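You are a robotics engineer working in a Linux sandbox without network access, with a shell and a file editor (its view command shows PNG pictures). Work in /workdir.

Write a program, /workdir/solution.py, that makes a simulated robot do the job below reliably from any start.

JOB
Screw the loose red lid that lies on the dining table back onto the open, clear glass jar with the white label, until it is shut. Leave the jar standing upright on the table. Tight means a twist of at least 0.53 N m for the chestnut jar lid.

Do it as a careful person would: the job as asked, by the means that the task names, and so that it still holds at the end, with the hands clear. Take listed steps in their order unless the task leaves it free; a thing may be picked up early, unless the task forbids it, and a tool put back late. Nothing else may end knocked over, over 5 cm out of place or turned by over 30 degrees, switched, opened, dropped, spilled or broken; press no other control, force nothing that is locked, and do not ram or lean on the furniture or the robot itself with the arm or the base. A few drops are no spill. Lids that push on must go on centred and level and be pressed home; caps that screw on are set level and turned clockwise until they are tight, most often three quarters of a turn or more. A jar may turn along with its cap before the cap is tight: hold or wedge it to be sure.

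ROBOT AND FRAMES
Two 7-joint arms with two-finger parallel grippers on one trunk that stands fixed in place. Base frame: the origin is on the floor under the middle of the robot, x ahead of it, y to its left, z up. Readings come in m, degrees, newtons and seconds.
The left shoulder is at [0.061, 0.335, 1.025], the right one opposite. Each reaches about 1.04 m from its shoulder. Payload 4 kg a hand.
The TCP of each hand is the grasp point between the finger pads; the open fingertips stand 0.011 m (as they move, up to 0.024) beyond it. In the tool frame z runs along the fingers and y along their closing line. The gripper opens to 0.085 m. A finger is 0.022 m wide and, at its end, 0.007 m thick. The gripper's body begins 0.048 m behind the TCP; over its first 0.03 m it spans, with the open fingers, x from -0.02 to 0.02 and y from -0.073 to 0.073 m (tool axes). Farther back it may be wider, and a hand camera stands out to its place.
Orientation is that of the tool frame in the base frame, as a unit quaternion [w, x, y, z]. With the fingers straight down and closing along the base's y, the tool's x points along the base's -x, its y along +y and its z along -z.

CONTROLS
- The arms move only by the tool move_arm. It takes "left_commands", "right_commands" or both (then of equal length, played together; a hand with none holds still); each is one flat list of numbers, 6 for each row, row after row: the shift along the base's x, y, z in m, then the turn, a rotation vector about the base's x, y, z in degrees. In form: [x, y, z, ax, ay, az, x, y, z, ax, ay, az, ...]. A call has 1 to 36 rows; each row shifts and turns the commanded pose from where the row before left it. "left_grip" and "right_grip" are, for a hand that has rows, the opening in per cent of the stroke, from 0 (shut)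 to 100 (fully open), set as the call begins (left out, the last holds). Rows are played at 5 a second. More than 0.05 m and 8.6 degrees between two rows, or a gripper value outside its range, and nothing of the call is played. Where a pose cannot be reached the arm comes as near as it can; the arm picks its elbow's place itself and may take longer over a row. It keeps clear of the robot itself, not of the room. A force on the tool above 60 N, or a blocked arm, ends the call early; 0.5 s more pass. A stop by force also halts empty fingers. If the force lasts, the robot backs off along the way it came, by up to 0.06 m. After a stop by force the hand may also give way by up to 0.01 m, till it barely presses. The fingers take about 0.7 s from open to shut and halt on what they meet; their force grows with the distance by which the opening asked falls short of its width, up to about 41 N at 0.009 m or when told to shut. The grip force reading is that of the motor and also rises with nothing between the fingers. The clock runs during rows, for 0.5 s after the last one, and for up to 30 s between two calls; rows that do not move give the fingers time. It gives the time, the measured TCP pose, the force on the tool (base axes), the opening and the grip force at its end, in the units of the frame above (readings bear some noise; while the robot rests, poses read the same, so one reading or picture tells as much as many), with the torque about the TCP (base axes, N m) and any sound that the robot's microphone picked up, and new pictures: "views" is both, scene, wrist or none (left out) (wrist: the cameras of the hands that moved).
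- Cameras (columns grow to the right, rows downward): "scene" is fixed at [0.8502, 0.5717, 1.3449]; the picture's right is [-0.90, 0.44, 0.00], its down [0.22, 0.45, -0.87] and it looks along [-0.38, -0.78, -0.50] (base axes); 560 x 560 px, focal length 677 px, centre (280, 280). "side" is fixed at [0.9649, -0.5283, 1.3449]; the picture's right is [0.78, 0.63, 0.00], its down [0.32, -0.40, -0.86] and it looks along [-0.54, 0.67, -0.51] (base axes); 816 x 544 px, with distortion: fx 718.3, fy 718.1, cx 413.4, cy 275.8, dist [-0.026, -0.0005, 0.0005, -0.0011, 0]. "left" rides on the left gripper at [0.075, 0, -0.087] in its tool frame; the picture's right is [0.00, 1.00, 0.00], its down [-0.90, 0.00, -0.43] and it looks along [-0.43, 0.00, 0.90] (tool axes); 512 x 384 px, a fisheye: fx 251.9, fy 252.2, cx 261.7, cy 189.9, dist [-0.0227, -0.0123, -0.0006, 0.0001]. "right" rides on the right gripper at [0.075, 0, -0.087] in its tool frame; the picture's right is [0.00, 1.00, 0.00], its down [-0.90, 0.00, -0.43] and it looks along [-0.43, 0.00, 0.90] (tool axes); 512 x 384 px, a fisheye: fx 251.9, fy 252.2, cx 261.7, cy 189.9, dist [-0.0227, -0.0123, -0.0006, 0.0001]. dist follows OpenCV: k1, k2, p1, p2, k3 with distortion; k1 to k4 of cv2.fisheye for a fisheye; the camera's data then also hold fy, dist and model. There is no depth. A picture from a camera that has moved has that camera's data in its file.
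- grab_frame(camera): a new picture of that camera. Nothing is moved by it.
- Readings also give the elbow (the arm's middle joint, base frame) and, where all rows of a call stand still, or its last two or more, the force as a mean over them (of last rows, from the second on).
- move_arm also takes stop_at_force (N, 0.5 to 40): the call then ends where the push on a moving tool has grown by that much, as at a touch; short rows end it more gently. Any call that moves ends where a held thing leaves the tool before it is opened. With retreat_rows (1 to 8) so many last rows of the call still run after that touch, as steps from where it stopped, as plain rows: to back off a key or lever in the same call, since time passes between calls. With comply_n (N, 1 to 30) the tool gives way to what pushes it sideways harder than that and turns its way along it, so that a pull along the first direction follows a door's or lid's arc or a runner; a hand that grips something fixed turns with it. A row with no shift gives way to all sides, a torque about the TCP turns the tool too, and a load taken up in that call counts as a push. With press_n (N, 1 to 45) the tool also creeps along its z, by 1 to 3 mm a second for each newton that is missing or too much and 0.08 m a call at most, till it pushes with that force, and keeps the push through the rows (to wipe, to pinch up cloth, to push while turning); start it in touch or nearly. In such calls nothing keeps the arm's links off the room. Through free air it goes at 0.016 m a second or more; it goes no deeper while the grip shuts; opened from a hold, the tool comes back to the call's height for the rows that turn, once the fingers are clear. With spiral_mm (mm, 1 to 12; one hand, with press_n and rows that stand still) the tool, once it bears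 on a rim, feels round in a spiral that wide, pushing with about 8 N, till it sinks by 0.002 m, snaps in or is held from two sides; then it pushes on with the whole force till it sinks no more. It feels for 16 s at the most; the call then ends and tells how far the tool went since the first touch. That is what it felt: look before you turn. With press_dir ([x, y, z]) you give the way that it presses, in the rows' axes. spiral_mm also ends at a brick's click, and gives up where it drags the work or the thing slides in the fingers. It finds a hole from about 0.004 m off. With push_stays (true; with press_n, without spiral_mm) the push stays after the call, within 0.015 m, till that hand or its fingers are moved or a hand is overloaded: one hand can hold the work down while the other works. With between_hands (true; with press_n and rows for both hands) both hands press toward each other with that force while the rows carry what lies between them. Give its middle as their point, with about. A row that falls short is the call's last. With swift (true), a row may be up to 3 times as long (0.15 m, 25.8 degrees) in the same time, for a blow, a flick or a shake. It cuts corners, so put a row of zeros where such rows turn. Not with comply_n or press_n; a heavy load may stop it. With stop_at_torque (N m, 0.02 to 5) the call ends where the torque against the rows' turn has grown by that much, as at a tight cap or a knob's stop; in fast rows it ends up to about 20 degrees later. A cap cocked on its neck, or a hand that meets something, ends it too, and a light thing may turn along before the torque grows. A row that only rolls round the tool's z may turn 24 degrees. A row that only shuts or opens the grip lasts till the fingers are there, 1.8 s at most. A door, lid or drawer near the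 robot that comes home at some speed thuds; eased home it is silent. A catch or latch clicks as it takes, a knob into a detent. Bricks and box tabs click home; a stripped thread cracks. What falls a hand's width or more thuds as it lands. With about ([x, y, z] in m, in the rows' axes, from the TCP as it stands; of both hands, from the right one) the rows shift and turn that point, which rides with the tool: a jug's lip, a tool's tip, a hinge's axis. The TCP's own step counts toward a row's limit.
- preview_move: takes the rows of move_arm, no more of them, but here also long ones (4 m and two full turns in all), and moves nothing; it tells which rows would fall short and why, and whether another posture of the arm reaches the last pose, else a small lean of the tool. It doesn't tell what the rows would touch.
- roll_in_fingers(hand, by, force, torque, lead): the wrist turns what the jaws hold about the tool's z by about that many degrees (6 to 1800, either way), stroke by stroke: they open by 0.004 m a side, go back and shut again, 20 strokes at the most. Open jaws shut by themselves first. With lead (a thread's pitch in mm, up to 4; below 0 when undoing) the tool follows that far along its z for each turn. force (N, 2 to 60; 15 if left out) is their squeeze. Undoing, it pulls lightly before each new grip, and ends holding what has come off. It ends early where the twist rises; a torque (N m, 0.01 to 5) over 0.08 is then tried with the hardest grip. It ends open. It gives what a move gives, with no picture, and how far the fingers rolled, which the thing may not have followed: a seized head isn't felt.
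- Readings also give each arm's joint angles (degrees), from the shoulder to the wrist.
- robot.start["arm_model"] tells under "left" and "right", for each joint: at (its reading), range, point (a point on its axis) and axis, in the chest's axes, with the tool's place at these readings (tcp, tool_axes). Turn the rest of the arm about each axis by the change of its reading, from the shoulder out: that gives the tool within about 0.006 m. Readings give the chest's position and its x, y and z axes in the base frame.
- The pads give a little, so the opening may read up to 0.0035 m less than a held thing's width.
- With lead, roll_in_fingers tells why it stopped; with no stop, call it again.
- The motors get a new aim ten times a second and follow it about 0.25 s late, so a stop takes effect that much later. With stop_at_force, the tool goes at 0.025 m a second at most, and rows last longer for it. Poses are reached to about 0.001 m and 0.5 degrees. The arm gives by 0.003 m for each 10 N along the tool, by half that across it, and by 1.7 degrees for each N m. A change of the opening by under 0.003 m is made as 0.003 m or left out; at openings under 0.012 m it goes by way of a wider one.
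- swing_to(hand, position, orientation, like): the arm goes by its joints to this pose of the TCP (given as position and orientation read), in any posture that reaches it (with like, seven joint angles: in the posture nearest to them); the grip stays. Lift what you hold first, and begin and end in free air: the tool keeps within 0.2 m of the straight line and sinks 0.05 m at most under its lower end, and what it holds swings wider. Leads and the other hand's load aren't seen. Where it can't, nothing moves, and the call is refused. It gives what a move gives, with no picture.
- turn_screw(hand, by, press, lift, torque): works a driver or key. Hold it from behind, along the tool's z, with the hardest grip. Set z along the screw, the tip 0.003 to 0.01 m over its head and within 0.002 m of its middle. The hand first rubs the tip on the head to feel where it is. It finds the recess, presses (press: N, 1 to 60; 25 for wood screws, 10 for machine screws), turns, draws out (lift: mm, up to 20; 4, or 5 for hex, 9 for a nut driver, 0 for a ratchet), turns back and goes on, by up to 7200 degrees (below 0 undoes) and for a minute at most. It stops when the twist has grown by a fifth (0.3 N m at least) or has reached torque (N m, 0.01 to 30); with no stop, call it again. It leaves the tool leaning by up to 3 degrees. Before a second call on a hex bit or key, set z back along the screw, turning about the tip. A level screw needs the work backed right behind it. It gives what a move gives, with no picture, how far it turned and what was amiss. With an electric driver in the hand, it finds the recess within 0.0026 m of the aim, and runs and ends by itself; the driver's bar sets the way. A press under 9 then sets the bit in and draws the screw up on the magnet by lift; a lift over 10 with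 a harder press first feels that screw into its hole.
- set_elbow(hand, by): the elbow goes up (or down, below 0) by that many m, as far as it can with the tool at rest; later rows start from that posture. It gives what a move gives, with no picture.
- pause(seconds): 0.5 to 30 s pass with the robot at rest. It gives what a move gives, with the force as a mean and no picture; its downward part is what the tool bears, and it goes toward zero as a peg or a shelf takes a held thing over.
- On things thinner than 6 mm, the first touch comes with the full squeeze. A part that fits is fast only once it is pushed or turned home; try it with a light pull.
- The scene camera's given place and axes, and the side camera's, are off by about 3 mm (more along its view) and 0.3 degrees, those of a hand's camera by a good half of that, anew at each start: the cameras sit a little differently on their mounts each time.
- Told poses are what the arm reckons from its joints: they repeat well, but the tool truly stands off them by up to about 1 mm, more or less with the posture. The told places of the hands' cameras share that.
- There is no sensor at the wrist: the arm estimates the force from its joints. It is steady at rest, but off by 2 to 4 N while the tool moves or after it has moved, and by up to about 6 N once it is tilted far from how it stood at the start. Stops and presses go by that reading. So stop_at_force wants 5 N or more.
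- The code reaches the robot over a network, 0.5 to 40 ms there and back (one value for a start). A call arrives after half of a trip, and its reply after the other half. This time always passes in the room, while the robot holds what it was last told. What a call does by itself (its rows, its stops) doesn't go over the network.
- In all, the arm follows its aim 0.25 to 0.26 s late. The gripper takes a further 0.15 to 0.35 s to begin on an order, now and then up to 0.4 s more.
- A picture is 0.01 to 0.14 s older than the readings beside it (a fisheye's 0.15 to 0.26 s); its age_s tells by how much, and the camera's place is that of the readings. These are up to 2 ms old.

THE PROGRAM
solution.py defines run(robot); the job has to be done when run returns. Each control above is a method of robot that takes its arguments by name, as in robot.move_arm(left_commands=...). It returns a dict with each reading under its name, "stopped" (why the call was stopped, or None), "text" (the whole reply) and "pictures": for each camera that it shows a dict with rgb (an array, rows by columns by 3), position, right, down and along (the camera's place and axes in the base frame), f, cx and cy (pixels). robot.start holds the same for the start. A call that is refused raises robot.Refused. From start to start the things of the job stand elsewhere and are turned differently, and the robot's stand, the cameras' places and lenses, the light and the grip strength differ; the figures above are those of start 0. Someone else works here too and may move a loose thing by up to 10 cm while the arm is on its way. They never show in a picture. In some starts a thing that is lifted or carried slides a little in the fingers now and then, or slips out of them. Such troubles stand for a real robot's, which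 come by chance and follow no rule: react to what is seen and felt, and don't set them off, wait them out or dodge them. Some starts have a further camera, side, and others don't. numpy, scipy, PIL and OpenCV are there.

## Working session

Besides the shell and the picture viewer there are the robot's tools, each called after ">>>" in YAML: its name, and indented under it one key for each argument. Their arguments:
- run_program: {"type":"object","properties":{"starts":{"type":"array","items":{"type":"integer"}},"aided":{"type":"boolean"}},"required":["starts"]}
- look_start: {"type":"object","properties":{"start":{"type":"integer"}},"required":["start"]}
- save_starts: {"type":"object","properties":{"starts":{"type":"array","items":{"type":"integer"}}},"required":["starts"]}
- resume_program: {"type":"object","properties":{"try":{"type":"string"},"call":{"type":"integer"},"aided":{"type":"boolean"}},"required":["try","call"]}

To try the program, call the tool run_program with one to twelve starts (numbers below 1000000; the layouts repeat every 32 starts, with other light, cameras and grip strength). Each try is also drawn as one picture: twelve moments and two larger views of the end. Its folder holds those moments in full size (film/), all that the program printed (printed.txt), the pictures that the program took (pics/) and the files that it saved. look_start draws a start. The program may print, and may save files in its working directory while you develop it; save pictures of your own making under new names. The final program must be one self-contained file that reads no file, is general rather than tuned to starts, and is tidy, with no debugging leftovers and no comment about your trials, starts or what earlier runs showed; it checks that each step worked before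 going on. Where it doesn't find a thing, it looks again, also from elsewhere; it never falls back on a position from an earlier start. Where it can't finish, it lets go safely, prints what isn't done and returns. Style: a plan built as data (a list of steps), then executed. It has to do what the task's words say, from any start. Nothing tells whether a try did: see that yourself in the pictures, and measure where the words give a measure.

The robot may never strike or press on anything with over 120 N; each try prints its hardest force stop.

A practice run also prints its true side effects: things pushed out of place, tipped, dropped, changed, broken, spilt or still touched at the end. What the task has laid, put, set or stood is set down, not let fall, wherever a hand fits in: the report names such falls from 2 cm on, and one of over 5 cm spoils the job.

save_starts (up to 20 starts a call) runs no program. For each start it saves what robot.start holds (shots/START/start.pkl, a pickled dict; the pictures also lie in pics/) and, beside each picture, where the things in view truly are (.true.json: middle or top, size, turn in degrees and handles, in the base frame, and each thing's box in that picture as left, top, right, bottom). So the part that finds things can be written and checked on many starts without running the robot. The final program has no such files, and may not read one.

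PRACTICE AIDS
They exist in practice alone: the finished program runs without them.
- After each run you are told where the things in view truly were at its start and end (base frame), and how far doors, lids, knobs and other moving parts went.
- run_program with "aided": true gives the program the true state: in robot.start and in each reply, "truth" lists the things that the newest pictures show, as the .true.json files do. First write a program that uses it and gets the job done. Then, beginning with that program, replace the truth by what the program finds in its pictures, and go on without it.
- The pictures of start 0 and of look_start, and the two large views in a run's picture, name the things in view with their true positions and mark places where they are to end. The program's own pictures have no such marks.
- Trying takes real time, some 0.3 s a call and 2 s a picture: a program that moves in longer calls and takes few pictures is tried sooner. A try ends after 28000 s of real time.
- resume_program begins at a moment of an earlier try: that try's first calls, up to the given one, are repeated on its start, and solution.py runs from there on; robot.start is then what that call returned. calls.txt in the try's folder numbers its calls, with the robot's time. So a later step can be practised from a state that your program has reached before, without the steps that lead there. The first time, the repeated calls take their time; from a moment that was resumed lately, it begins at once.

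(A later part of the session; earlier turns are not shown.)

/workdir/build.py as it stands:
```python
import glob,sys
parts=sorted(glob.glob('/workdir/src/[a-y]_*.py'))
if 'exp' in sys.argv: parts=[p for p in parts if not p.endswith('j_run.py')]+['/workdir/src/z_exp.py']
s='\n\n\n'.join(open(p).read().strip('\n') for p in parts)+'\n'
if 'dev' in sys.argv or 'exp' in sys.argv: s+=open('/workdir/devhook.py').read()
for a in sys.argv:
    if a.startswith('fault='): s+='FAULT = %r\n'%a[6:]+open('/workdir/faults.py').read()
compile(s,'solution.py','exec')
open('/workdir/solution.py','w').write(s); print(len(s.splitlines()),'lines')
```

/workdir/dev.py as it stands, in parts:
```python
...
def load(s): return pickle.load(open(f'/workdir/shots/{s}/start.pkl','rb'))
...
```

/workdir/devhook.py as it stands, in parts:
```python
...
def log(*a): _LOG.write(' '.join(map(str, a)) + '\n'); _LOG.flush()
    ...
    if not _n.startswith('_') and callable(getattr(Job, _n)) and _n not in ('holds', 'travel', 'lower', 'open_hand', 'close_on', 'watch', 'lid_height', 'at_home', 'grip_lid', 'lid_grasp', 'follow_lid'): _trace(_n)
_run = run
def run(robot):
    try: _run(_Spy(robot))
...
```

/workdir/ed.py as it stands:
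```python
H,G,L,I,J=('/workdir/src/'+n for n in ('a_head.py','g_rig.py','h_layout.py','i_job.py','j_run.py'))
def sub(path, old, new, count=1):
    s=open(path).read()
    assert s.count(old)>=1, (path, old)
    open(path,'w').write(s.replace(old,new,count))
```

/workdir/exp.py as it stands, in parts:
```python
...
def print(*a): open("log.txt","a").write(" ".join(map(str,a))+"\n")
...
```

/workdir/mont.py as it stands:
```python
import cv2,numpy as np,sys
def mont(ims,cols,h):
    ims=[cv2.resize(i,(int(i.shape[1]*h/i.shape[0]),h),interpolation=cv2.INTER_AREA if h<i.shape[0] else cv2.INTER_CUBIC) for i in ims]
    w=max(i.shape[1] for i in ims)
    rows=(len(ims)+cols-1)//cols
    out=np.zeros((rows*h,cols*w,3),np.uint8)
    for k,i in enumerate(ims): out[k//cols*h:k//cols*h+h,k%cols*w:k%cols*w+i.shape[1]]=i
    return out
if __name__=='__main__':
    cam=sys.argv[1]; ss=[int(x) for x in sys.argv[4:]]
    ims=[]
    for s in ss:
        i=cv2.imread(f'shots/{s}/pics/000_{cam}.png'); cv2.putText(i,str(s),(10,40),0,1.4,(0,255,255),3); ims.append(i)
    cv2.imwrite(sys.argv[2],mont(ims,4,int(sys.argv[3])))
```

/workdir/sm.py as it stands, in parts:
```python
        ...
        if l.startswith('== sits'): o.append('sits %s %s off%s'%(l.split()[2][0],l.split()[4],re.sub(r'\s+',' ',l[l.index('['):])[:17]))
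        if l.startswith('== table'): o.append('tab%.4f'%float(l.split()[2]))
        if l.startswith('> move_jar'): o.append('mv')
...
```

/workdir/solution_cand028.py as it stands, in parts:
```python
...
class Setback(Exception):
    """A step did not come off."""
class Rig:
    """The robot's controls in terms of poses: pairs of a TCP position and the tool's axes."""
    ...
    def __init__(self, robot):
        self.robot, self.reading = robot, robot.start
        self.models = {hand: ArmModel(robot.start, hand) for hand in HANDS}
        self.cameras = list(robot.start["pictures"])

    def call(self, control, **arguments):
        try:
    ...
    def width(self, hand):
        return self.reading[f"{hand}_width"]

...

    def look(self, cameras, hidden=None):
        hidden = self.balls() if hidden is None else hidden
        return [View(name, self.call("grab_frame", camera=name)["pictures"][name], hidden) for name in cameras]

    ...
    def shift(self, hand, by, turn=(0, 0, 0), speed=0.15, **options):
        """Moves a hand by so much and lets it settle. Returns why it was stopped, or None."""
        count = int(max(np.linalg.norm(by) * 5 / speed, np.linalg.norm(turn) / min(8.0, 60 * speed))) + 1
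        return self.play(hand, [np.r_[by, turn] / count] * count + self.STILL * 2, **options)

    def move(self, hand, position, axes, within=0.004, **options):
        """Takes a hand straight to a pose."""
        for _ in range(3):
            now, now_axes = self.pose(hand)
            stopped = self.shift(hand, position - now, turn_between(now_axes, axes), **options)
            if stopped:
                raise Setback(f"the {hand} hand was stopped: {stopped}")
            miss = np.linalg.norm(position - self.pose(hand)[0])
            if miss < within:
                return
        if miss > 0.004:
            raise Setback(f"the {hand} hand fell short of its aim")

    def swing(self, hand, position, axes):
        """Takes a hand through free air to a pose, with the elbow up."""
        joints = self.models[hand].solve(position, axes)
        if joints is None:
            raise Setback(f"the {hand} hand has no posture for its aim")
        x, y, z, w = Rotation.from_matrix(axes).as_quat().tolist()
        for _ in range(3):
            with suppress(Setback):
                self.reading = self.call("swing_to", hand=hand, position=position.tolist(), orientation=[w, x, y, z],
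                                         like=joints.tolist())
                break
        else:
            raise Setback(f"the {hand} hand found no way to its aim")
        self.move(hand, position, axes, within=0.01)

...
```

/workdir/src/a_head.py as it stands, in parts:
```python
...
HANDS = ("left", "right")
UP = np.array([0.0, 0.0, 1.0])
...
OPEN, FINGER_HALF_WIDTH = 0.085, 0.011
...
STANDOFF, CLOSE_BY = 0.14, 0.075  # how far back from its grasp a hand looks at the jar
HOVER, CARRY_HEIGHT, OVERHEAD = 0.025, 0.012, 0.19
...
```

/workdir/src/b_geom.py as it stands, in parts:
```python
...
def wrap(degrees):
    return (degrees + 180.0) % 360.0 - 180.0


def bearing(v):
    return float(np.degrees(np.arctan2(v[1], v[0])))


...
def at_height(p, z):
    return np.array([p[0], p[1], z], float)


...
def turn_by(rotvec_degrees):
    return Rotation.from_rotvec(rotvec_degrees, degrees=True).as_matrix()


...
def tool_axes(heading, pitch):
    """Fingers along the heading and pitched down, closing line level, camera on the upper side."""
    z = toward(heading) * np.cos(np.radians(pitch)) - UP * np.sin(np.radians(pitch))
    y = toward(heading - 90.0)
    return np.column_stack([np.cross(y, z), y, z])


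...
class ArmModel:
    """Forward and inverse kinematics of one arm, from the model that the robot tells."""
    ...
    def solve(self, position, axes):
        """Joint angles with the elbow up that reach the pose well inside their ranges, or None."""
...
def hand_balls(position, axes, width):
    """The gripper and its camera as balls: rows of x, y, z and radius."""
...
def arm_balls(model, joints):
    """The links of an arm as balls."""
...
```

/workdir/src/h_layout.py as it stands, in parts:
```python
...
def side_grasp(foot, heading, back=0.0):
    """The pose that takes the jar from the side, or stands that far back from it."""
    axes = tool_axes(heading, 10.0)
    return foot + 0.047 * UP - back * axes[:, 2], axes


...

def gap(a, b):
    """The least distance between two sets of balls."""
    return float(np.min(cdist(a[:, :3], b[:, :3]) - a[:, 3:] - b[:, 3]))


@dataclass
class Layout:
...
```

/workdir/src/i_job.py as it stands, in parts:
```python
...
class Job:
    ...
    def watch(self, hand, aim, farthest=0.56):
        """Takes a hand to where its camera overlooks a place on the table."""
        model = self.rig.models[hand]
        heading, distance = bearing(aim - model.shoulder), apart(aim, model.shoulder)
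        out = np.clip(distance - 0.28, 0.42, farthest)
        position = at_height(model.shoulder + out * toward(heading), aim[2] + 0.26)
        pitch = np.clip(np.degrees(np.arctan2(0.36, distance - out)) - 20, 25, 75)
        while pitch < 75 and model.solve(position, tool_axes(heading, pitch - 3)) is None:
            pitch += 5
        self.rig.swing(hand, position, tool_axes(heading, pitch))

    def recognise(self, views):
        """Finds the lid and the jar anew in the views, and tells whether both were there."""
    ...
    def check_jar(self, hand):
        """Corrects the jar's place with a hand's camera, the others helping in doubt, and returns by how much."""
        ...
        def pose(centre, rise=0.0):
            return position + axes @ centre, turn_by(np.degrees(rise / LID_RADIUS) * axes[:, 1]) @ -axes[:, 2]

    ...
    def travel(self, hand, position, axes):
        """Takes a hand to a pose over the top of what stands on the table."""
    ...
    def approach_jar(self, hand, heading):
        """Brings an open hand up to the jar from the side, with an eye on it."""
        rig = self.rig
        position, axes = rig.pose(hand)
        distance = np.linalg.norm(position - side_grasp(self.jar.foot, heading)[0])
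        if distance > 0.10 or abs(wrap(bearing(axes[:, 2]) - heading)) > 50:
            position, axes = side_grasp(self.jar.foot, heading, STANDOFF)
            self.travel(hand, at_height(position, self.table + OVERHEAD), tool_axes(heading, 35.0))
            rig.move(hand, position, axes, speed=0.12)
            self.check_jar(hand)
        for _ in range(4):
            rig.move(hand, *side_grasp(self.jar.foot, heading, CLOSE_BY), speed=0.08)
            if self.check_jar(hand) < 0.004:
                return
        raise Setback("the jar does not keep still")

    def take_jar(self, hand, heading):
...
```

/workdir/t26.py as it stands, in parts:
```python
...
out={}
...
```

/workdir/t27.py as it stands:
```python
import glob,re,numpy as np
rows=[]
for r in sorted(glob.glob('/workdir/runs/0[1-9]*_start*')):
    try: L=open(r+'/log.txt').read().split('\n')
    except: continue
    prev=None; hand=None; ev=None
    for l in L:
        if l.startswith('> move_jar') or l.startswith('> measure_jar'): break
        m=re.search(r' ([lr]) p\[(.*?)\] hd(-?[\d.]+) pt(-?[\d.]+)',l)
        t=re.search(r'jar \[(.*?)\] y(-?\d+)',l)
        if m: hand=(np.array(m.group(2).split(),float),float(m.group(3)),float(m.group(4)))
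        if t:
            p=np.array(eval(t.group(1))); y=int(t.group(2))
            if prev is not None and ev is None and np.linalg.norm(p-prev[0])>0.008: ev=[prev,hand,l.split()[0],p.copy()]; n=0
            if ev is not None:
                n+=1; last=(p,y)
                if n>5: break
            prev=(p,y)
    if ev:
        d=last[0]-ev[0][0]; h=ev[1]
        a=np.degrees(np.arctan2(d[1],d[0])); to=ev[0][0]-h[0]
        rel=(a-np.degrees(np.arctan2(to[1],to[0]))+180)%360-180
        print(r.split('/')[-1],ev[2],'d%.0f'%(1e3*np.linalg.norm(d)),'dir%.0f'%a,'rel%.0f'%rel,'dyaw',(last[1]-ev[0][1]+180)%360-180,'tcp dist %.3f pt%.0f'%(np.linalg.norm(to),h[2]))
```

```bash
cd /workdir && cat dev.py | head -30; cat t26.py | head -30; cat > t28.py <<'E'
import glob,re,sys,pickle,numpy as np
src=''.join(open(p).read()+'\n' for p in sorted(glob.glob('/workdir/src/[a-y]_*.py'))); exec(src)
from multiprocessing import Pool
start=pickle.load(open('/workdir/shots/0/start.pkl','rb'))
M={h:ArmModel(start,h) for h in HANDS}
def balls(h,p,a):
    q=M[h].solve(p,a); b=hand_balls(p,a,OPEN)
    return b if q is None else np.vstack([b,arm_balls(M[h],q)])
def one(r):
    L=open(r+'/log.txt').read().split('\n'); pose={}; ph=''; out={}
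    for l in L:
        if l.startswith('> ') and l.split()[1] not in('carry','set_down'): ph=l.split()[1]
        m=re.search(r' ([lr]) p\[(.*?)\] hd(-?[\d.]+) pt(-?[\d.]+)',l)
        if not m or 'pause' in l: continue
        h='left' if m.group(1)=='l' else 'right'; o='right' if h=='left' else 'left'
        new=(np.array(m.group(2).split(),float),float(m.group(3)),float(m.group(4)))
        if o in pose and h in pose:
            ob=balls(o,pose[o][0],tool_axes(*pose[o][1:]))
            n=1 if 'swing' in l else 1+int(np.linalg.norm(new[0]-pose[h][0])/0.04+abs(wrap(new[1]-pose[h][1]))/20)
            for t in np.arange(1,n+1)/n:
                a=tool_axes(pose[h][1]+t*wrap(new[1]-pose[h][1]),pose[h][2]+t*(new[2]-pose[h][2]))
                g=gap(balls(h,pose[h][0]+t*(new[0]-pose[h][0]),a),ob)
                if g<out.get(ph,(9,))[0]: out[ph]=(g,l.split()[0])
        pose[h]=new
    return r.split('/')[-1]+' '+' '.join('%s:%.0f%s'%(k,1e3*v[0],v[1]) for k,v in sorted(out.items(),key=lambda k:k[1][0])[:4] if v[0]<0.04)
with Pool(8) as P:
    for s in P.map(one,[r for a in sys.argv[1:] for r in sorted(glob.glob('/workdir/runs/%s_start*'%a))]): print(s)
E
nproc; OMP_NUM_THREADS=1 python3 t28.py 035 036 037
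```

```text
import glob,json,pickle,os
exec(''.join(open(f).read() for f in sorted(glob.glob('/workdir/src/[a-h]_*.py'))))
np.set_printoptions(precision=4,suppress=True,linewidth=200)
from mont import mont
def load(s): return pickle.load(open(f'/workdir/shots/{s}/start.pkl','rb'))
def truth(s):
    th={}
    for f in glob.glob(f'/workdir/shots/{s}/pics/*.true.json'):
        for t in json.load(open(f))['things']: th[t['name']]=t
    return th
def balls_of(start,rd):
    out=[]
    for h in HANDS:
        q=rd[h+'_orientation']
        out+=[arm_balls(ArmModel(start,h),rd[h+'_joint angles']),hand_balls(np.array(rd[h+'_position']),Rotation.from_quat(q,scalar_first=True).as_matrix(),rd[h+'_width'])]
    return np.vstack(out)
def start_views(s):
    d=load(s); b=balls_of(d,d)
    return [View(n,p,b) for n,p in d['pictures'].items()]
def bgr(v,g=0.8): return np.ascontiguousarray((255*(v.rgb[...,::-1]/255.)**g).astype(np.uint8))
def pic(run,name):
    f=glob.glob(f'/workdir/runs/{run}_*/pics/{name}*.png')[0]
    p=json.load(open(f[:-4]+'.json')); p['rgb']=cv2.imread(f)[...,::-1].copy(); return p
def draw(im,v,pts,col=(0,255,0),k=1):
    for u in v.project(pts).reshape(-1,2): cv2.circle(im,(int((u[0]+0.5)*k*4-2),int((u[1]+0.5)*k*4-2)),3,col,-1,cv2.LINE_AA,2)
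RUNS=sorted(glob.glob('/workdir/runs/01[01]_start*'))
def data(r): return pickle.load(open(r+'/data.pkl','rb'))
def jar_crop(v,c,size=300,half=0.085,g=0.6):
    u=v.project(np.array(c)); s=np.linalg.norm(v.project(np.array(c)+half*v.axes[0])-u)
    k=size/(2*s); M=np.array([[k,0,size/2-k*u[0]],[0,k,size/2-k*u[1]]])
exec(open('t21.py').read().split("def one")[0])
seen={}
for r in sorted(glob.glob('runs/01[5-9]_*')+glob.glob('runs/02*')+glob.glob('runs/03*')):
    if os.path.exists(r+'/data.pkl') and (int(r.split('start')[-1])<32 or int(r.split('start')[-1])%32 not in seen): seen[int(r.split('start')[-1])%32]=r
out={}
for s,r in sorted(seen.items()):
    try: P,foot,lid=setup(r)
    except KeyError: continue
    L=P.layout(foot,lid,False)
    out[s]=None if L is None else (L.holder,L.spot.round(3).tolist(),L.lid_spot.round(3).tolist())
import sys
pickle.dump(out,open(sys.argv[1],'wb')); print(len(out))
2
035_start1003 stroke:23#84 approach_lid:23#48 seat_lid:30#51 stand_by:30#110
035_start3200 stroke:20#92 centre_on_lid:31#68 sits:33#66 line_up:37#64
035_start3201 line_up:18#103 seat_lid:20#101 approach_lid:21#95 stroke:24#137
035_start3202 stroke:20#94 sits:29#68 centre_on_lid:29#72 line_up:31#66
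035_start3203 line_up:12#86 approach_lid:14#81 stroke:21#117 seat_lid:21#84
035_start3204 stroke:23#135 centre_on_lid:33#113 approach_lid:34#98 sits:36#109
035_start3205 stroke:23#92 centre_on_lid:30#68 line_up:36#64 sits:36#66
035_start3206 stroke:16#120 centre_on_lid:24#98 sits:30#94 line_up:31#92
035_start3207 stroke:22#99 centre_on_lid:32#77 sits:35#73 line_up:37#71
035_start3208 stroke:21#121 sits:26#102 line_up:26#99 centre_on_lid:27#104
035_start3209 stroke:21#103 centre_on_lid:31#87 line_up:36#83 sits:36#85
035_start3210 stroke:21#86 approach_lid:29#56 centre_on_lid:30#69 seat_lid:32#59
036_start3209 stroke:20#116 centre_on_lid:30#94 sits:34#92 line_up:36#90
036_start3211 approach_lid:17#49 stroke:19#77 centre_on_lid:26#62 seat_lid:28#51
036_start3212 stroke:20#110 centre_on_lid:29#93 sits:35#91 line_up:35#89
036_start3213 stroke:18#114 centre_on_lid:27#94 sits:35#90 line_up:36#88
036_start3214 stroke:20#107 centre_on_lid:28#91 approach_lid:31#79 seat_lid:34#82
036_start3215 stroke:21#92 approach_lid:22#56 centre_on_lid:31#69 seat_lid:32#59
036_start3216 stroke:20#118 centre_on_lid:25#96 sits:33#92 line_up:34#90
036_start3217 stroke:19#115 centre_on_lid:29#91 sits:34#89 line_up:36#87
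036_start3218 stroke:25#94 centre_on_lid:34#70 line_up:38#66 sits:38#68
036_start3219 approach_lid:19#98 stroke:20#135 centre_on_lid:29#111 seat_lid:31#101
036_start3220 approach_lid:8#45 seat_lid:19#48 stroke:21#80 centre_on_lid:29#57
036_start3221 stroke:19#107 centre_on_lid:28#93 sits:36#89 line_up:36#87
037_start3222 approach_lid:8#59 seat_lid:19#61 stroke:24#94 centre_on_lid:36#73
037_start3223 stroke:23#111 centre_on_lid:29#94 sits:37#92 line_up:37#90
037_start3224 stroke:19#117 centre_on_lid:24#96 sits:30#94 line_up:31#92
037_start3225 line_up:-1#61 approach_lid:16#56 seat_lid:21#59 stroke:21#92
037_start3226 stroke:21#131 centre_on_lid:28#108 sits:35#106 line_up:35#104
037_start3227 approach_lid:-0#80 seat_lid:12#82 stroke:22#116 centre_on_lid:30#92
037_start3228 stroke:21#100 sits:28#75 centre_on_lid:29#79 line_up:31#73
037_start3229 stroke:23#93 centre_on_lid:29#72 sits:34#68 line_up:37#66
037_start3230 approach_jar:-17#75 let_go:-10#59 stroke:19#128 stand_by:24#62
037_start3231 stroke:20#93 centre_on_lid:32#71 sits:35#67 line_up:35#65
```

```bash
cd /workdir && grep -h -E '^  #(5[4-9]|6[0-3]) ' runs/037_start3225/log.txt | grep -v grab | cut -c1-200; grep -h -E '^  #(4[0-2]|7[0-9]|8[0-3]) ' runs/037_start3227/log.txt | grep -v grab | cut -c1-200; echo; for r in runs/03[567]_*; do python3 - $r <<'E'
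import sys,re,numpy as np
r=sys.argv[1]; ph=''; o=[]
for l in open(r+'/log.txt'):
    if l.startswith('> '): ph=l.split()[1]
    m=re.search(r'F\[(.*?)\]',l)
    if m and ph not in('stroke',):
        f=np.linalg.norm(np.array(m.group(1).split(),float))
        if f>9: o.append('%s%s:%.0f'%(ph,l.split()[0],f))
if o: print(r[5:],*o)
E
done
```

```text
  #56 t91.1 move_   d[  0.6  -1.  -24.   -0.2   0.   -0.2] n5 l p[0.5501 0.1135 0.7678] hd-24.7 pt89.8 rl0.2 F[-0.2  0.6 -0.4] T[-0.12  0.17 -0.01] w0.0851   jar [0.686, 0.058, 0.8] y-22 t0 | jar lid 
  #57 t92.9 move_ {'left_grip': 0}  d[0. 0. 0. 0. 0. 0.] n1 l p[0.55   0.1136 0.7678] hd-24.7 pt89.8 rl0.2 F[-0.1  0.7 -0.6] T[-0.14  0.18 -0.02] w0.0696   jar [0.686, 0.058, 0.8] y-22 t0 | jar lid [0
  #59 t95.2 move_   d[  0.    0.  124.9   0.    0.    0. ] n9 l p[0.5497 0.1128 0.8929] hd-24.7 pt89.8 rl0.1 F[-1.6  0.5  0.4] T[-0.22  0.1  -0.34] w0.0696   jar [0.687, 0.058, 0.8] y-22 t0 | jar lid 
  #61 t99.4 move_   d[136.4 -55.   -0.6   0.    0.3  56.4] n18 l p[0.6858 0.0587 0.8928] hd31.7 pt90.3 rl0.0 F[-0.6 -0.3 -0.1] T[ 0.09  0.09 -0.15] w0.0692   jar [0.686, 0.058, 0.8] y-22 t0 | jar lid 
  #63 t100.7 move_   d[  0.8  -0.2 -20.4   0.2  -0.2   0. ] n4 l p[0.6865 0.0582 0.8727] hd31.8 pt89.7 rl-0.0 F[-0.9  0.5  0.3] T[ 0.13  0.05 -0.01] w0.0692   jar [0.686, 0.058, 0.8] y-22 t0 | jar lid
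  #41 t62.6 move_ {'left_grip': 100}  d[0. 0. 0. 0. 0. 0.] n1 l p[0.491  0.1236 1.0089] hd-26.4 pt40.2 rl0.1 F[ 3.1  0.8 -0.3] T[-0.18  0.39  0.08] w0.0848   jar [0.934, -0.156, 0.8] y39 t0 | jar lid 
  #42 t63.4 swing   l p[0.491  0.1236 1.0089] hd-26.4 pt40.2 rl0.1 F[ 3.3  0.8 -0.3] T[-0.19  0.41  0.07] w0.0848 q[ 21.   5.  -3. 134.   9.  -9.  -8.]   jar [0.934, -0.156, 0.8] y39 t0 | jar lid [0.6
  #70 t105.0 move_ {'right_grip': 0}  d[0. 0. 0. 0. 0. 0.] n1 r p[0.6858 0.0538 0.7968] hd31.7 pt10.4 rl0.2 F[ 0.9 -0.1  3. ] T[0.13 0.2  0.05] w0.0673   jar [0.687, 0.054, 0.8] y56 t0 | jar lid [0.64
  #71 t108.3 move_   d[  98.7 -129.   -55.3   -4.5   54.8   50.3] n12 l p[0.6224 0.0148 0.9546] hd32.0 pt90.0 rl-0.1 F[ 0.9 -0.2 -0.6] T[-0.05  0.25  0.22] w0.0848   jar [0.687, 0.054, 0.8] y56 t0 | j
  #73 t111.1 move_   d[ 20.5 148.  -15.1  -0.1   0.  -63.5] n10 l p[0.6431 0.1622 0.9401] hd-31.8 pt90.2 rl0.2 F[ 0.5 -1.2 -0.9] T[ 0.03  0.17 -0.13] w0.0848   jar [0.687, 0.054, 0.8] y56 t0 | jar lid
  #74 t112.4 move_   d[ -0.2   0.6 -49.9   0.   -0.3   0.3] n4 l p[0.6434 0.1634 0.8897] hd-31.6 pt90.1 rl-0.2 F[ 1.2 -0.1 -0.2] T[-0.16  0.2   0.01] w0.0848   jar [0.687, 0.054, 0.8] y56 t0 | jar lid
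  #76 t114.2 move_   d[ -2.   -1.1 -96.4  -0.2   0.1   0.1] n6 l p[0.6404 0.1621 0.7929] hd-31.5 pt89.9 rl0.2 F[ 0.9  0.2 -0.4] T[-0.14  0.31  0.19] w0.0848   jar [0.687, 0.054, 0.8] y56 t0 | jar lid 
  #79 t115.9 move_   d[  1.1  -0.3 -24.2   0.2  -0.1  -0. ] n5 l p[0.6421 0.1621 0.7688] hd-31.5 pt89.9 rl0.1 F[ 1.1  0.2 -0.1] T[-0.1   0.26  0.18] w0.0848   jar [0.687, 0.054, 0.8] y56 t0 | jar lid 
  #80 t117.7 move_ {'left_grip': 0}  d[0. 0. 0. 0. 0. 0.] n1 l p[0.6426 0.1615 0.7695] hd-31.4 pt90.0 rl-0.1 F[ 0.8 -0.8 -1.5] T[-0.03  0.23  0.19] w0.0703   jar [0.687, 0.054, 0.8] y56 t0 | jar lid [
  #82 t120.1 move_   d[  0.    0.  124.9   0.    0.    0. ] n9 l p[0.6424 0.1617 0.894 ] hd-31.4 pt90.0 rl-0.1 F[ 1.  -0.5 -0.6] T[-0.13  0.32  0.02] w0.0703   jar [0.687, 0.054, 0.8] y56 t0 | jar lid

035_start1003 line_up#57:10
035_start3209 carry#25:15 carry#26:18 carry#27:26
036_start3213 carry#147:9
037_start3230 approach_jar#56:26 approach_jar#57:37 approach_jar#58:48 set_down#59:43 approach_jar#73:20 approach_jar#74:29 approach_jar#75:35
```

```bash
cd /workdir && python3 - <<'E'
from ed import *
sub(G,"""        self.cameras = list(robot.start["pictures"])
""","""        self.cameras = list(robot.start["pictures"])
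        self.idle = set(HANDS)  # the hands that only watch, and so can make way
""")
sub(G,"""    def look(self, cameras, hidden=None):""","""    def balls_at(self, hand, position, axes):
        \"\"\"A hand and its arm as balls, as they would stand in a pose.\"\"\"
        joints = self.models[hand].solve(position, axes)
        joints = self.reading[f"{hand}_joint angles"] if joints is None else joints
        return np.vstack([arm_balls(self.models[hand], joints), hand_balls(position, axes, self.width(hand))])

    def make_way(self, hand, position, axes):
        \"\"\"Swings an idle hand outward about its shoulder if it stands in another's way to a pose.\"\"\"
        self.idle.discard(hand)
        for other in list(self.idle):
            way = np.vstack(np.linspace(self.balls([hand]), self.balls_at(hand, position, axes), 8))
            if gap(way, self.balls([other])) < 0.02:
                shoulder, (now, now_axes) = self.models[other].shoulder, self.pose(other)
                turns = (turn_by(np.sign(shoulder[1]) * degrees * UP) for degrees in range(10, 91, 10))
                poses = ((shoulder + turn @ (now - shoulder), turn @ now_axes) for turn in turns)
                aside = next((pose for pose in poses if gap(way, self.balls_at(other, *pose)) > 0.05), None)
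                if aside is None:
                    raise Setback(f"the {other} hand cannot make way")
                self.swing(other, *aside)
                self.idle.add(other)

    def look(self, cameras, hidden=None):""")
sub(G,"""        count = int(max(np.linalg.norm(by) * 5 / speed""","""        position, axes = self.pose(hand)
        self.make_way(hand, position + by, turn_by(turn) @ axes)
        count = int(max(np.linalg.norm(by) * 5 / speed""")
sub(G,"""            if miss < within:
                return
""","""            if miss < within:
                return
            if np.linalg.norm(self.reading[f"{hand}_wrist_force"]) > 15:
                raise Setback(f"the {hand} hand met something on its way")
""")
sub(G,"""            raise Setback(f"the {hand} hand has no posture for its aim")
""","""            raise Setback(f"the {hand} hand has no posture for its aim")
        self.make_way(hand, position, axes)
""")
sub(I,"""        self.rig.swing(hand, position, tool_axes(heading, pitch))
""","""        self.rig.swing(hand, position, tool_axes(heading, pitch))
        self.rig.idle.add(hand)
""")
sub(I,'''        """Brings an open hand up to the jar from the side, with an eye on it."""
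        rig = self.rig
        position, axes = rig.pose(hand)
        distance = np.linalg.norm(position - side_grasp(self.jar.foot, heading)[0])
        if distance > 0.10 or abs(wrap(bearing(axes[:, 2]) - heading)) > 50:
            position, axes = side_grasp(self.jar.foot, heading, STANDOFF)
            self.travel(hand, at_height(position, self.table + OVERHEAD), tool_axes(heading, 35.0))
            rig.move(hand, position, axes, speed=0.12)
            self.check_jar(hand)
        for _ in range(4):
            rig.move(hand, *side_grasp(self.jar.foot, heading, CLOSE_BY), speed=0.08)
            if self.check_jar(hand) < 0.004:
                return
        raise Setback("the jar does not keep still")
''','''        """Brings an open hand up to the jar from the side, in short steps and with an eye on it."""
        position, axes = self.rig.pose(hand)
        backs = [CLOSE_BY]
        if (np.linalg.norm(position - side_grasp(self.jar.foot, heading)[0]) > 0.10
                or abs(wrap(bearing(axes[:, 2]) - heading)) > 50):
            backs = np.linspace(STANDOFF, CLOSE_BY, 4)
            position = side_grasp(self.jar.foot, heading, STANDOFF)[0]
            self.travel(hand, at_height(position, self.table + OVERHEAD), tool_axes(heading, 35.0))
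        for back in backs:
            for _ in range(4):
                self.rig.move(hand, *side_grasp(self.jar.foot, heading, back), speed=0.1)
                if self.check_jar(hand) < 0.005:
                    break
            else:
                raise Setback("the jar does not keep still")
''')
# gap belongs with the balls
sub(L,'''def gap(a, b):
    """The least distance between two sets of balls."""
    return float(np.min(cdist(a[:, :3], b[:, :3]) - a[:, 3:] - b[:, 3]))


''','')
open('/workdir/src/b_geom.py','a').write('''

def gap(a, b):
    """The least distance between two sets of balls."""
    return float(np.min(cdist(a[:, :3], b[:, :3]) - a[:, 3:] - b[:, 3]))
''')
E
tail -15 src/b_geom.py; python3 build.py dev
```

```text
def arm_balls(model, joints):
    """The links of an arm as balls."""
    tcp, axes, points, _ = model.forward(joints)
    chain = np.vstack([points, tcp - 0.15 * axes[:, 2]])
    centres = np.vstack([np.linspace(a, b, 6) for a, b in zip(chain, chain[1:])])
    return np.column_stack([centres, np.full(len(centres), 0.052)])




def gap(a, b):
    """The least distance between two sets of balls."""
    return float(np.min(cdist(a[:, :3], b[:, :3]) - a[:, 3:] - b[:, 3]))
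1451 lines
```

```bash
cd /workdir && python3 - <<'E'
p='/workdir/src/b_geom.py'
s=open(p).read().replace('\n\n\n\n\ndef gap','\n\n\ndef gap'); open(p,'w').write(s)
s=open('devhook.py').read()
s=s.replace("_run = run\n","""_mw = Rig.make_way
def _spy_mw(self, hand, position, axes):
    n = self.robot.n; _mw(self, hand, position, axes)
    if self.robot.n > n: log('== made way for', hand)
Rig.make_way = _spy_mw
_run = run
""")
open('devhook.py','w').write(s)
s=open('sm.py').read()
s=s.replace("        if l.startswith('== table')","        if l.startswith('== made'): o.append('WAY')\n        if l.startswith('== table')")
open('sm.py','w').write(s)
E
python3 build.py dev
```

```text
1454 lines
```

>>> run_program:
  starts: [3230,3262,3294,3326,3358,3390,3243,3275,3307,3339]
  aided: true

```text
start 3230: the program ran to its end; ended at 206 s after 134 calls; force stops 0; side effects: none; picture: runs/038_start3230/film.png
truly, at the start (base frame, m): chestnut jar middle [0.616, -0.35, 0.8], turned -64.0 degrees; chestnut jar lid middle [0.55, 0.05, 0.757], turned -90.0 degrees; table stove knob middle [0.786, 0.01, 0.798], turned to 0.0 degrees (shut 0.0, open 140.0); cartridge lock lever middle [0.781, 0.077, 0.808], slid to 0.0 (shut 0.0, open 0.024); soup bowl middle [0.76, -0.44, 0.781], turned -90.0 degrees; side dish middle [0.74, -0.13, 0.762], turned -90.0 degrees; brass bowl middle [0.77, -0.28, 0.778], turned -90.0 degrees
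truly, at the end (base frame, m): chestnut jar middle [0.615, -0.348, 0.8], turned -74.0 degrees; chestnut jar lid middle [0.615, -0.348, 0.846], turned -118.0 degrees; soup bowl middle [0.76, -0.44, 0.781], turned -90.0 degrees; brass bowl middle [0.77, -0.28, 0.778], turned -90.0 degrees; side dish middle [0.74, -0.13, 0.762], turned -90.0 degrees; lid middle [0.89, -0.27, 0.893], turned -90.0 degrees
truly, parts that move: table stove knob turns from 0 (shut) to 140 (open) degrees: 0 at the start, 0 to 0 on the way, 0 at the end; cartridge lock lever slides from 0 (shut) to 24 (open) mm: 0 at the start, 0 to 0 on the way, 0 at the end; cartridge cover turns from 0 (shut) to 110 (open) degrees: -0 at the start, -0 to -0 on the way, -0 at the end
Done: the lid is tight and the jar stands in its place.

start 3262: the program ran to its end; ended at 205 s after 136 calls; force stops 0; side effects: none; picture: runs/038_start3262/film.png
truly, at the start (base frame, m): chestnut jar middle [0.616, -0.35, 0.8], turned -64.0 degrees; chestnut jar lid middle [0.55, 0.05, 0.757], turned -90.0 degrees; cartridge lock lever middle [0.781, 0.077, 0.808], slid to 0.0 (shut 0.0, open 0.024); table stove knob middle [0.786, 0.01, 0.798], turned to 0.0 degrees (shut 0.0, open 140.0); soup bowl middle [0.76, -0.44, 0.781], turned -90.0 degrees; side dish middle [0.74, -0.13, 0.762], turned -90.0 degrees
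truly, at the end (base frame, m): chestnut jar middle [0.616, -0.348, 0.8], turned -74.0 degrees; chestnut jar lid middle [0.616, -0.348, 0.846], turned -122.0 degrees; soup bowl middle [0.76, -0.44, 0.781], turned -90.0 degrees; brass bowl middle [0.77, -0.28, 0.778], turned -90.0 degrees; side dish middle [0.74, -0.13, 0.762], turned -90.0 degrees; lid middle [0.89, -0.27, 0.893], turned -90.0 degrees
truly, parts that move: cartridge lock lever slides from 0 (shut) to 24 (open) mm: 0 at the start, 0 to 0 on the way, 0 at the end; table stove knob turns from 0 (shut) to 140 (open) degrees: 0 at the start, 0 to 0 on the way, 0 at the end; cartridge cover turns from 0 (shut) to 110 (open) degrees: -0 at the start, -0 to -0 on the way, -0 at the end
Done: the lid is tight and the jar stands in its place.

start 3294: the program ran to its end; ended at 207 s after 139 calls; force stops 0; side effects: none; picture: runs/038_start3294/film.png
truly, at the start (base frame, m): chestnut jar middle [0.616, -0.35, 0.8], turned -64.0 degrees; chestnut jar lid middle [0.55, 0.05, 0.757], turned -90.0 degrees
truly, at the end (base frame, m): chestnut jar middle [0.616, -0.35, 0.8], turned -74.0 degrees; chestnut jar lid middle [0.616, -0.35, 0.846], turned -126.0 degrees; soup bowl middle [0.76, -0.44, 0.781], turned -90.0 degrees; brass bowl middle [0.77, -0.28, 0.778], turned -90.0 degrees; side dish middle [0.74, -0.13, 0.762], turned -90.0 degrees; lid middle [0.89, -0.27, 0.893], turned -90.0 degrees
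truly, parts that move: table stove knob turns from 0 (shut) to 140 (open) degrees: 0 at the start, 0 to 0 on the way, 0 at the end; cartridge lock lever slides from 0 (shut) to 24 (open) mm: 0 at the start, 0 to 0 on the way, 0 at the end; cartridge cover turns from 0 (shut) to 110 (open) degrees: -0 at the start, -0 to -0 on the way, -0 at the end
Done: the lid is tight and the jar stands in its place.

start 3326: the program ran to its end; ended at 189 s after 122 calls; force stops 0; side effects: none; picture: runs/038_start3326/film.png
truly, at the start (base frame, m): chestnut jar middle [0.616, -0.35, 0.8], turned -64.0 degrees; chestnut jar lid middle [0.55, 0.05, 0.757], turned -90.0 degrees; cartridge lock lever middle [0.781, 0.077, 0.808], slid to 0.0 (shut 0.0, open 0.024); table stove knob middle [0.786, 0.01, 0.798], turned to 0.0 degrees (shut 0.0, open 140.0); soup bowl middle [0.76, -0.44, 0.781], turned -90.0 degrees; side dish middle [0.74, -0.13, 0.762], turned -90.0 degrees; brass bowl middle [0.77, -0.28, 0.778], turned -90.0 degrees
truly, at the end (base frame, m): chestnut jar middle [0.616, -0.349, 0.8], turned -75.0 degrees; chestnut jar lid middle [0.616, -0.349, 0.846], turned -124.0 degrees; soup bowl middle [0.76, -0.44, 0.781], turned -90.0 degrees; brass bowl middle [0.77, -0.28, 0.778], turned -90.0 degrees; side dish middle [0.74, -0.13, 0.762], turned -90.0 degrees; lid middle [0.89, -0.27, 0.893], turned -90.0 degrees
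truly, parts that move: cartridge lock lever slides from 0 (shut) to 24 (open) mm: 0 at the start, 0 to 0 on the way, 0 at the end; table stove knob turns from 0 (shut) to 140 (open) degrees: 0 at the start, 0 to 0 on the way, 0 at the end; cartridge cover turns from 0 (shut) to 110 (open) degrees: -0 at the start, -0 to -0 on the way, -0 at the end
Done: the lid is tight and the jar stands in its place.

start 3358: the program ran to its end; ended at 216 s after 148 calls; force stops 0; side effects: none; picture: runs/038_start3358/film.png
truly, at the start (base frame, m): chestnut jar middle [0.616, -0.35, 0.8], turned -64.0 degrees; chestnut jar lid middle [0.55, 0.05, 0.757], turned -90.0 degrees; cartridge lock lever middle [0.781, 0.077, 0.808], slid to 0.0 (shut 0.0, open 0.024); table stove knob middle [0.786, 0.01, 0.798], turned to 0.0 degrees (shut 0.0, open 140.0); side dish middle [0.74, -0.13, 0.762], turned -90.0 degrees; noodle pot middle [0.93, 0.177, 0.902], turned -90.0 degrees
truly, at the end (base frame, m): chestnut jar middle [0.616, -0.348, 0.8], turned -62.0 degrees; chestnut jar lid middle [0.616, -0.348, 0.846], turned -117.0 degrees; soup bowl middle [0.76, -0.44, 0.781], turned -90.0 degrees; brass bowl middle [0.77, -0.28, 0.778], turned -90.0 degrees; side dish middle [0.74, -0.13, 0.762], turned -90.0 degrees; lid middle [0.89, -0.27, 0.893], turned -90.0 degrees
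truly, parts that move: cartridge lock lever slides from 0 (shut) to 24 (open) mm: 0 at the start, 0 to 0 on the way, 0 at the end; table stove knob turns from 0 (shut) to 140 (open) degrees: 0 at the start, 0 to 0 on the way, 0 at the end; cartridge cover turns from 0 (shut) to 110 (open) degrees: -0 at the start, -0 to -0 on the way, -0 at the end
Done: the lid is tight and the jar stands in its place.

start 3390: the program ran to its end; ended at 216 s after 145 calls; force stops 0; side effects: none; picture: runs/038_start3390/film.png
truly, at the start (base frame, m): chestnut jar middle [0.616, -0.35, 0.8], turned -64.0 degrees; chestnut jar lid middle [0.55, 0.05, 0.757], turned -90.0 degrees; cartridge lock lever middle [0.781, 0.077, 0.808], slid to 0.0 (shut 0.0, open 0.024); soup bowl middle [0.76, -0.44, 0.781], turned -90.0 degrees; table stove knob middle [0.786, 0.01, 0.798], turned to 0.0 degrees (shut 0.0, open 140.0); honey biscuit middle [0.726, -0.69, 0.756], turned -90.0 degrees; steel chopstick middle [0.79, -0.595, 0.752], turned -90.0 degrees; steel chopstick middle [0.79, -0.61, 0.752], turned -90.0 degrees; side dish middle [0.74, -0.13, 0.762], turned -90.0 degrees; honey biscuit middle [0.778, -0.69, 0.756], turned -90.0 degrees; long spoon middle [0.79, -0.55, 0.753], turned -90.0 degrees; honey biscuit middle [0.83, -0.69, 0.756], turned -90.0 degrees; brass bowl middle [0.77, -0.28, 0.778], turned -90.0 degrees; water jug middle [0.909, -0.482, 0.825], turned -150.0 degrees
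truly, at the end (base frame, m): chestnut jar middle [0.616, -0.347, 0.8], turned -74.0 degrees; chestnut jar lid middle [0.616, -0.347, 0.846], turned -121.0 degrees; soup bowl middle [0.76, -0.44, 0.781], turned -90.0 degrees; brass bowl middle [0.77, -0.28, 0.778], turned -90.0 degrees; side dish middle [0.74, -0.13, 0.762], turned -90.0 degrees; lid middle [0.89, -0.27, 0.893], turned -90.0 degrees
truly, parts that move: cartridge lock lever slides from 0 (shut) to 24 (open) mm: 0 at the start, 0 to 0 on the way, 0 at the end; table stove knob turns from 0 (shut) to 140 (open) degrees: 0 at the start, 0 to 0 on the way, 0 at the end; cartridge cover turns from 0 (shut) to 110 (open) degrees: -0 at the start, -0 to -0 on the way, -0 at the end
Done: the lid is tight and the jar stands in its place.

start 3243: the program ran to its end; ended at 187 s after 124 calls; force stops 0; side effects: none; picture: runs/038_start3243/film.png
truly, at the start (base frame, m): chestnut jar middle [0.492, -0.528, 0.8], turned 141.0 degrees; side dish middle [0.69, -0.58, 0.762], turned -90.0 degrees; chestnut jar lid middle [0.5, -0.4, 0.757], turned -90.0 degrees; table stove knob middle [0.735, -0.44, 0.798], turned to 0.0 degrees (shut 0.0, open 140.0); brass bowl middle [0.72, -0.73, 0.778], turned -90.0 degrees; lid middle [0.84, -0.72, 0.893], turned -90.0 degrees; cartridge lock lever middle [0.731, -0.373, 0.808], slid to 0.0 (shut 0.0, open 0.024); tea cup middle [0.83, -0.585, 0.781], turned -90.0 degrees; table soy sauce bottle middle [0.84, -0.72, 0.824], turned -90.0 degrees
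truly, at the end (base frame, m): chestnut jar middle [0.492, -0.527, 0.8], turned 138.0 degrees; chestnut jar lid middle [0.492, -0.527, 0.846], turned -71.0 degrees; side dish middle [0.69, -0.58, 0.762], turned -90.0 degrees; table stove knob middle [0.735, -0.44, 0.798], turned to 0.0 degrees (shut 0.0, open 140.0); cartridge lock lever middle [0.731, -0.373, 0.808], slid to 0.0 (shut 0.0, open 0.024); brass bowl middle [0.72, -0.73, 0.778], turned -90.0 degrees
truly, parts that move: table stove knob turns from 0 (shut) to 140 (open) degrees: 0 at the start, 0 to 0 on the way, 0 at the end; cartridge lock lever slides from 0 (shut) to 24 (open) mm: 0 at the start, 0 to 0 on the way, 0 at the end; cartridge cover turns from 0 (shut) to 110 (open) degrees: -0 at the start, -0 to -0 on the way, -0 at the end
Done: the lid is tight and the jar stands in its place.

start 3275: the program ran to its end; ended at 190 s after 129 calls; force stops 0; side effects: none; picture: runs/038_start3275/film.png
truly, at the start (base frame, m): chestnut jar middle [0.492, -0.528, 0.8], turned 141.0 degrees; chestnut jar lid middle [0.5, -0.4, 0.757], turned -90.0 degrees
truly, at the end (base frame, m): chestnut jar middle [0.493, -0.527, 0.8], turned 138.0 degrees; chestnut jar lid middle [0.493, -0.527, 0.846], turned -72.0 degrees; side dish middle [0.69, -0.58, 0.762], turned -90.0 degrees; table stove knob middle [0.735, -0.44, 0.798], turned to 0.0 degrees (shut 0.0, open 140.0); cartridge lock lever middle [0.731, -0.373, 0.808], slid to 0.0 (shut 0.0, open 0.024); brass bowl middle [0.72, -0.73, 0.778], turned -90.0 degrees
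truly, parts that move: cartridge lock lever slides from 0 (shut) to 24 (open) mm: 0 at the start, 0 to 0 on the way, 0 at the end; table stove knob turns from 0 (shut) to 140 (open) degrees: 0 at the start, 0 to 0 on the way, 0 at the end; cartridge cover turns from 0 (shut) to 110 (open) degrees: -0 at the start, -0 to -0 on the way, -0 at the end
Done: the lid is tight and the jar stands in its place.

start 3307: the program ran to its end; ended at 218 s after 156 calls; force stops 0; side effects: none; picture: runs/038_start3307/film.png
truly, at the start (base frame, m): chestnut jar middle [0.492, -0.528, 0.8], turned 141.0 degrees; chestnut jar lid middle [0.5, -0.4, 0.757], turned -90.0 degrees
truly, at the end (base frame, m): chestnut jar middle [0.423, -0.58, 0.8], turned 133.0 degrees; chestnut jar lid middle [0.423, -0.58, 0.846], turned -66.0 degrees; side dish middle [0.69, -0.58, 0.762], turned -90.0 degrees; table stove knob middle [0.735, -0.44, 0.798], turned to 0.0 degrees (shut 0.0, open 140.0); brass bowl middle [0.72, -0.73, 0.778], turned -90.0 degrees; cartridge lock lever middle [0.731, -0.373, 0.808], slid to 0.0 (shut 0.0, open 0.024)
truly, parts that move: cartridge lock lever slides from 0 (shut) to 24 (open) mm: 0 at the start, 0 to 0 on the way, 0 at the end; table stove knob turns from 0 (shut) to 140 (open) degrees: 0 at the start, 0 to 0 on the way, 0 at the end; cartridge cover turns from 0 (shut) to 110 (open) degrees: -0 at the start, -0 to -0 on the way, -0 at the end
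Setback - hold the jar: the jar is no longer where it stood
Done: the lid is tight and the jar stands in its place.

start 3339: the program ran to its end; ended at 229 s after 164 calls; force stops 0; side effects: none; picture: runs/038_start3339/film.png
truly, at the start (base frame, m): chestnut jar middle [0.492, -0.528, 0.8], turned 141.0 degrees; chestnut jar lid middle [0.5, -0.4, 0.757], turned -90.0 degrees
truly, at the end (base frame, m): chestnut jar middle [0.484, -0.468, 0.8], turned 138.0 degrees; chestnut jar lid middle [0.484, -0.468, 0.846], turned -52.0 degrees; table stove knob middle [0.735, -0.44, 0.798], turned to 0.0 degrees (shut 0.0, open 140.0); cartridge lock lever middle [0.731, -0.373, 0.808], slid to 0.0 (shut 0.0, open 0.024); side dish middle [0.69, -0.58, 0.762], turned -90.0 degrees; brass bowl middle [0.72, -0.73, 0.778], turned -90.0 degrees
truly, parts that move: table stove knob turns from 0 (shut) to 140 (open) degrees: 0 at the start, 0 to 0 on the way, 0 at the end; cartridge lock lever slides from 0 (shut) to 24 (open) mm: 0 at the start, 0 to 0 on the way, 0 at the end; cartridge cover turns from 0 (shut) to 110 (open) degrees: -0 at the start, -0 to -0 on the way, -0 at the end
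Setback - hold the jar: the jar is no longer where it stood
Done: the lid is tight and the jar stands in its place.
```

```bash
cd /workdir && cat > ff.py <<'E'
import sys,re,glob,numpy as np
for r in [r for a in sys.argv[1:] for r in sorted(glob.glob('/workdir/runs/%s_start*'%a))]:
    ph=''; o=[]
    for l in open(r+'/log.txt'):
        if l.startswith('> '): ph=l.split()[1]
        m=re.search(r'F\[(.*?)\]',l)
        if m and ph not in('stroke',):
            f=np.linalg.norm(np.array(m.group(1).split(),float))
            if f>11: o.append('%s%s:%.0f'%(ph,l.split()[0],f))
    if o: print(r.split('/')[-1],*o)
E
python3 sm.py 038; python3 ff.py 038; OMP_NUM_THREADS=1 python3 t28.py 038; grep -h '^= check_jar' runs/038_*/log.txt | awk '{printf "%.1f ", $3*1000}'; echo; python3 t27.py | tail -3
```

```text
3230 tab0.7500 sits T 0.0993 off[0.0001 0.0005 0. c0.0992 -0.04 0.05 -0.00 1.02 h0.0968 t280.3 home d3mm -10°
3243 tab0.7499 sits T 0.0996 off[-0.0001 0.0002 0 c0.0993 0.10 -0.04 0.05 1.09 h0.0961 t275.3 home d1mm -3°
3262 tab0.7498 sits T 0.0999 off[-0.0006 0.0002 0 c0.0998 0.07 0.05 0.16 1.03 h0.0971 t275.0 home d2mm -10°
3275 tab0.7500 sits T 0.1000 off[-0.0006 0.0004 0 c0.1001 -0.01 0.16 0.08 1.13 h0.0966 t275.4 home d1mm -3°
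3294 tab0.7500 sits T 0.0987 off[-0.0012 0.001 0. c0.0991 0.00 0.23 0.07 1.03 h0.0961 t276.9 home d0mm -10°
3307 tab0.7499 !!check_jar WAY sits T 0.0997 off[-0.001 -0.0004 0 c0.0994 0.08 0.12 -0.02 1.28 h0.0963 t280.0 home d1mm -8°
3326 tab0.7497 sits T 0.0993 off[0.0002 0.0005 0. c0.0994 -0.11 0.01 0.06 1.09 h0.0963 t282.5 home d2mm -11°
3339 tab0.7503 !!check_jar sits T 0.0992 off[-0.0003 0.0001 0 c0.0992 0.07 0.06 0.13 1.38 h0.0963 t275.4 home d1mm -3°
3358 tab0.7498 sits T 0.0994 off[-0.0005 0.0002 0 c0.0993 0.12 0.15 0.20 1.02 h0.0964 t280.7 mv home d3mm 1°
3390 tab0.7496 sits T 0.1000 off[-0.0003 0.0006 0 c0.0998 -0.11 0.08 0.05 1.25 h0.0977 t283.5 home d3mm -11°
038_start3230 stroke:20#82 approach_lid:26#52 centre_on_lid:30#67 seat_lid:36#55
038_start3243 stroke:23#90 approach_lid:24#52 centre_on_lid:31#66 seat_lid:32#55
038_start3262 stroke:19#84 approach_lid:27#54 centre_on_lid:27#67 seat_lid:35#57
038_start3275 stroke:20#89 approach_lid:22#52 seat_lid:28#55 centre_on_lid:29#65
038_start3294 stroke:16#91 approach_lid:19#55 seat_lid:22#57 centre_on_lid:28#67
038_start3307 stroke:20#111 approach_lid:25#73 centre_on_lid:28#96 line_up:34#90
038_start3326 stroke:19#87 centre_on_lid:26#66 approach_lid:28#46 line_up:36#60
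038_start3339 stroke:24#109 centre_on_lid:30#102 approach_jar:32#33 approach_lid:37#90
038_start3358 approach_lid:16#55 stroke:20#91 seat_lid:20#57 centre_on_lid:30#67
038_start3390 approach_lid:23#54 stroke:25#92 centre_on_lid:33#70 seat_lid:35#57
3.0 0.1 0.4 0.4 1.9 2.1 0.4 0.2 0.5 3.1 7.5 0.5 0.2 0.3 0.1 1.8 4.3 0.6 1.0 0.9 1.2 5.7 0.1 0.6 0.3 0.4 5.2 0.4 4.2 5.5 0.2 0.8 0.3 0.1 1.4 4.3 0.3 0.2 0.2 2.7 0.8 0.4 0.8 0.4 0.7 5.3 0.4 0.5 1.2 0.8 3.6 0.8 1.1 3.8 0.6 0.2 0.2 1.6 
037_start3230 #36 d84 dir-167 rel-116 dyaw -16 tcp dist 0.075 pt10
038_start3307 #36 d87 dir-144 rel-80 dyaw 0 tcp dist 0.116 pt10
038_start3339 #34 d61 dir98 rel161 dyaw 0 tcp dist 0.138 pt10
```

```bash
cd /workdir && python3 build.py dev fault=drop_at35
```

```text
1483 lines
```

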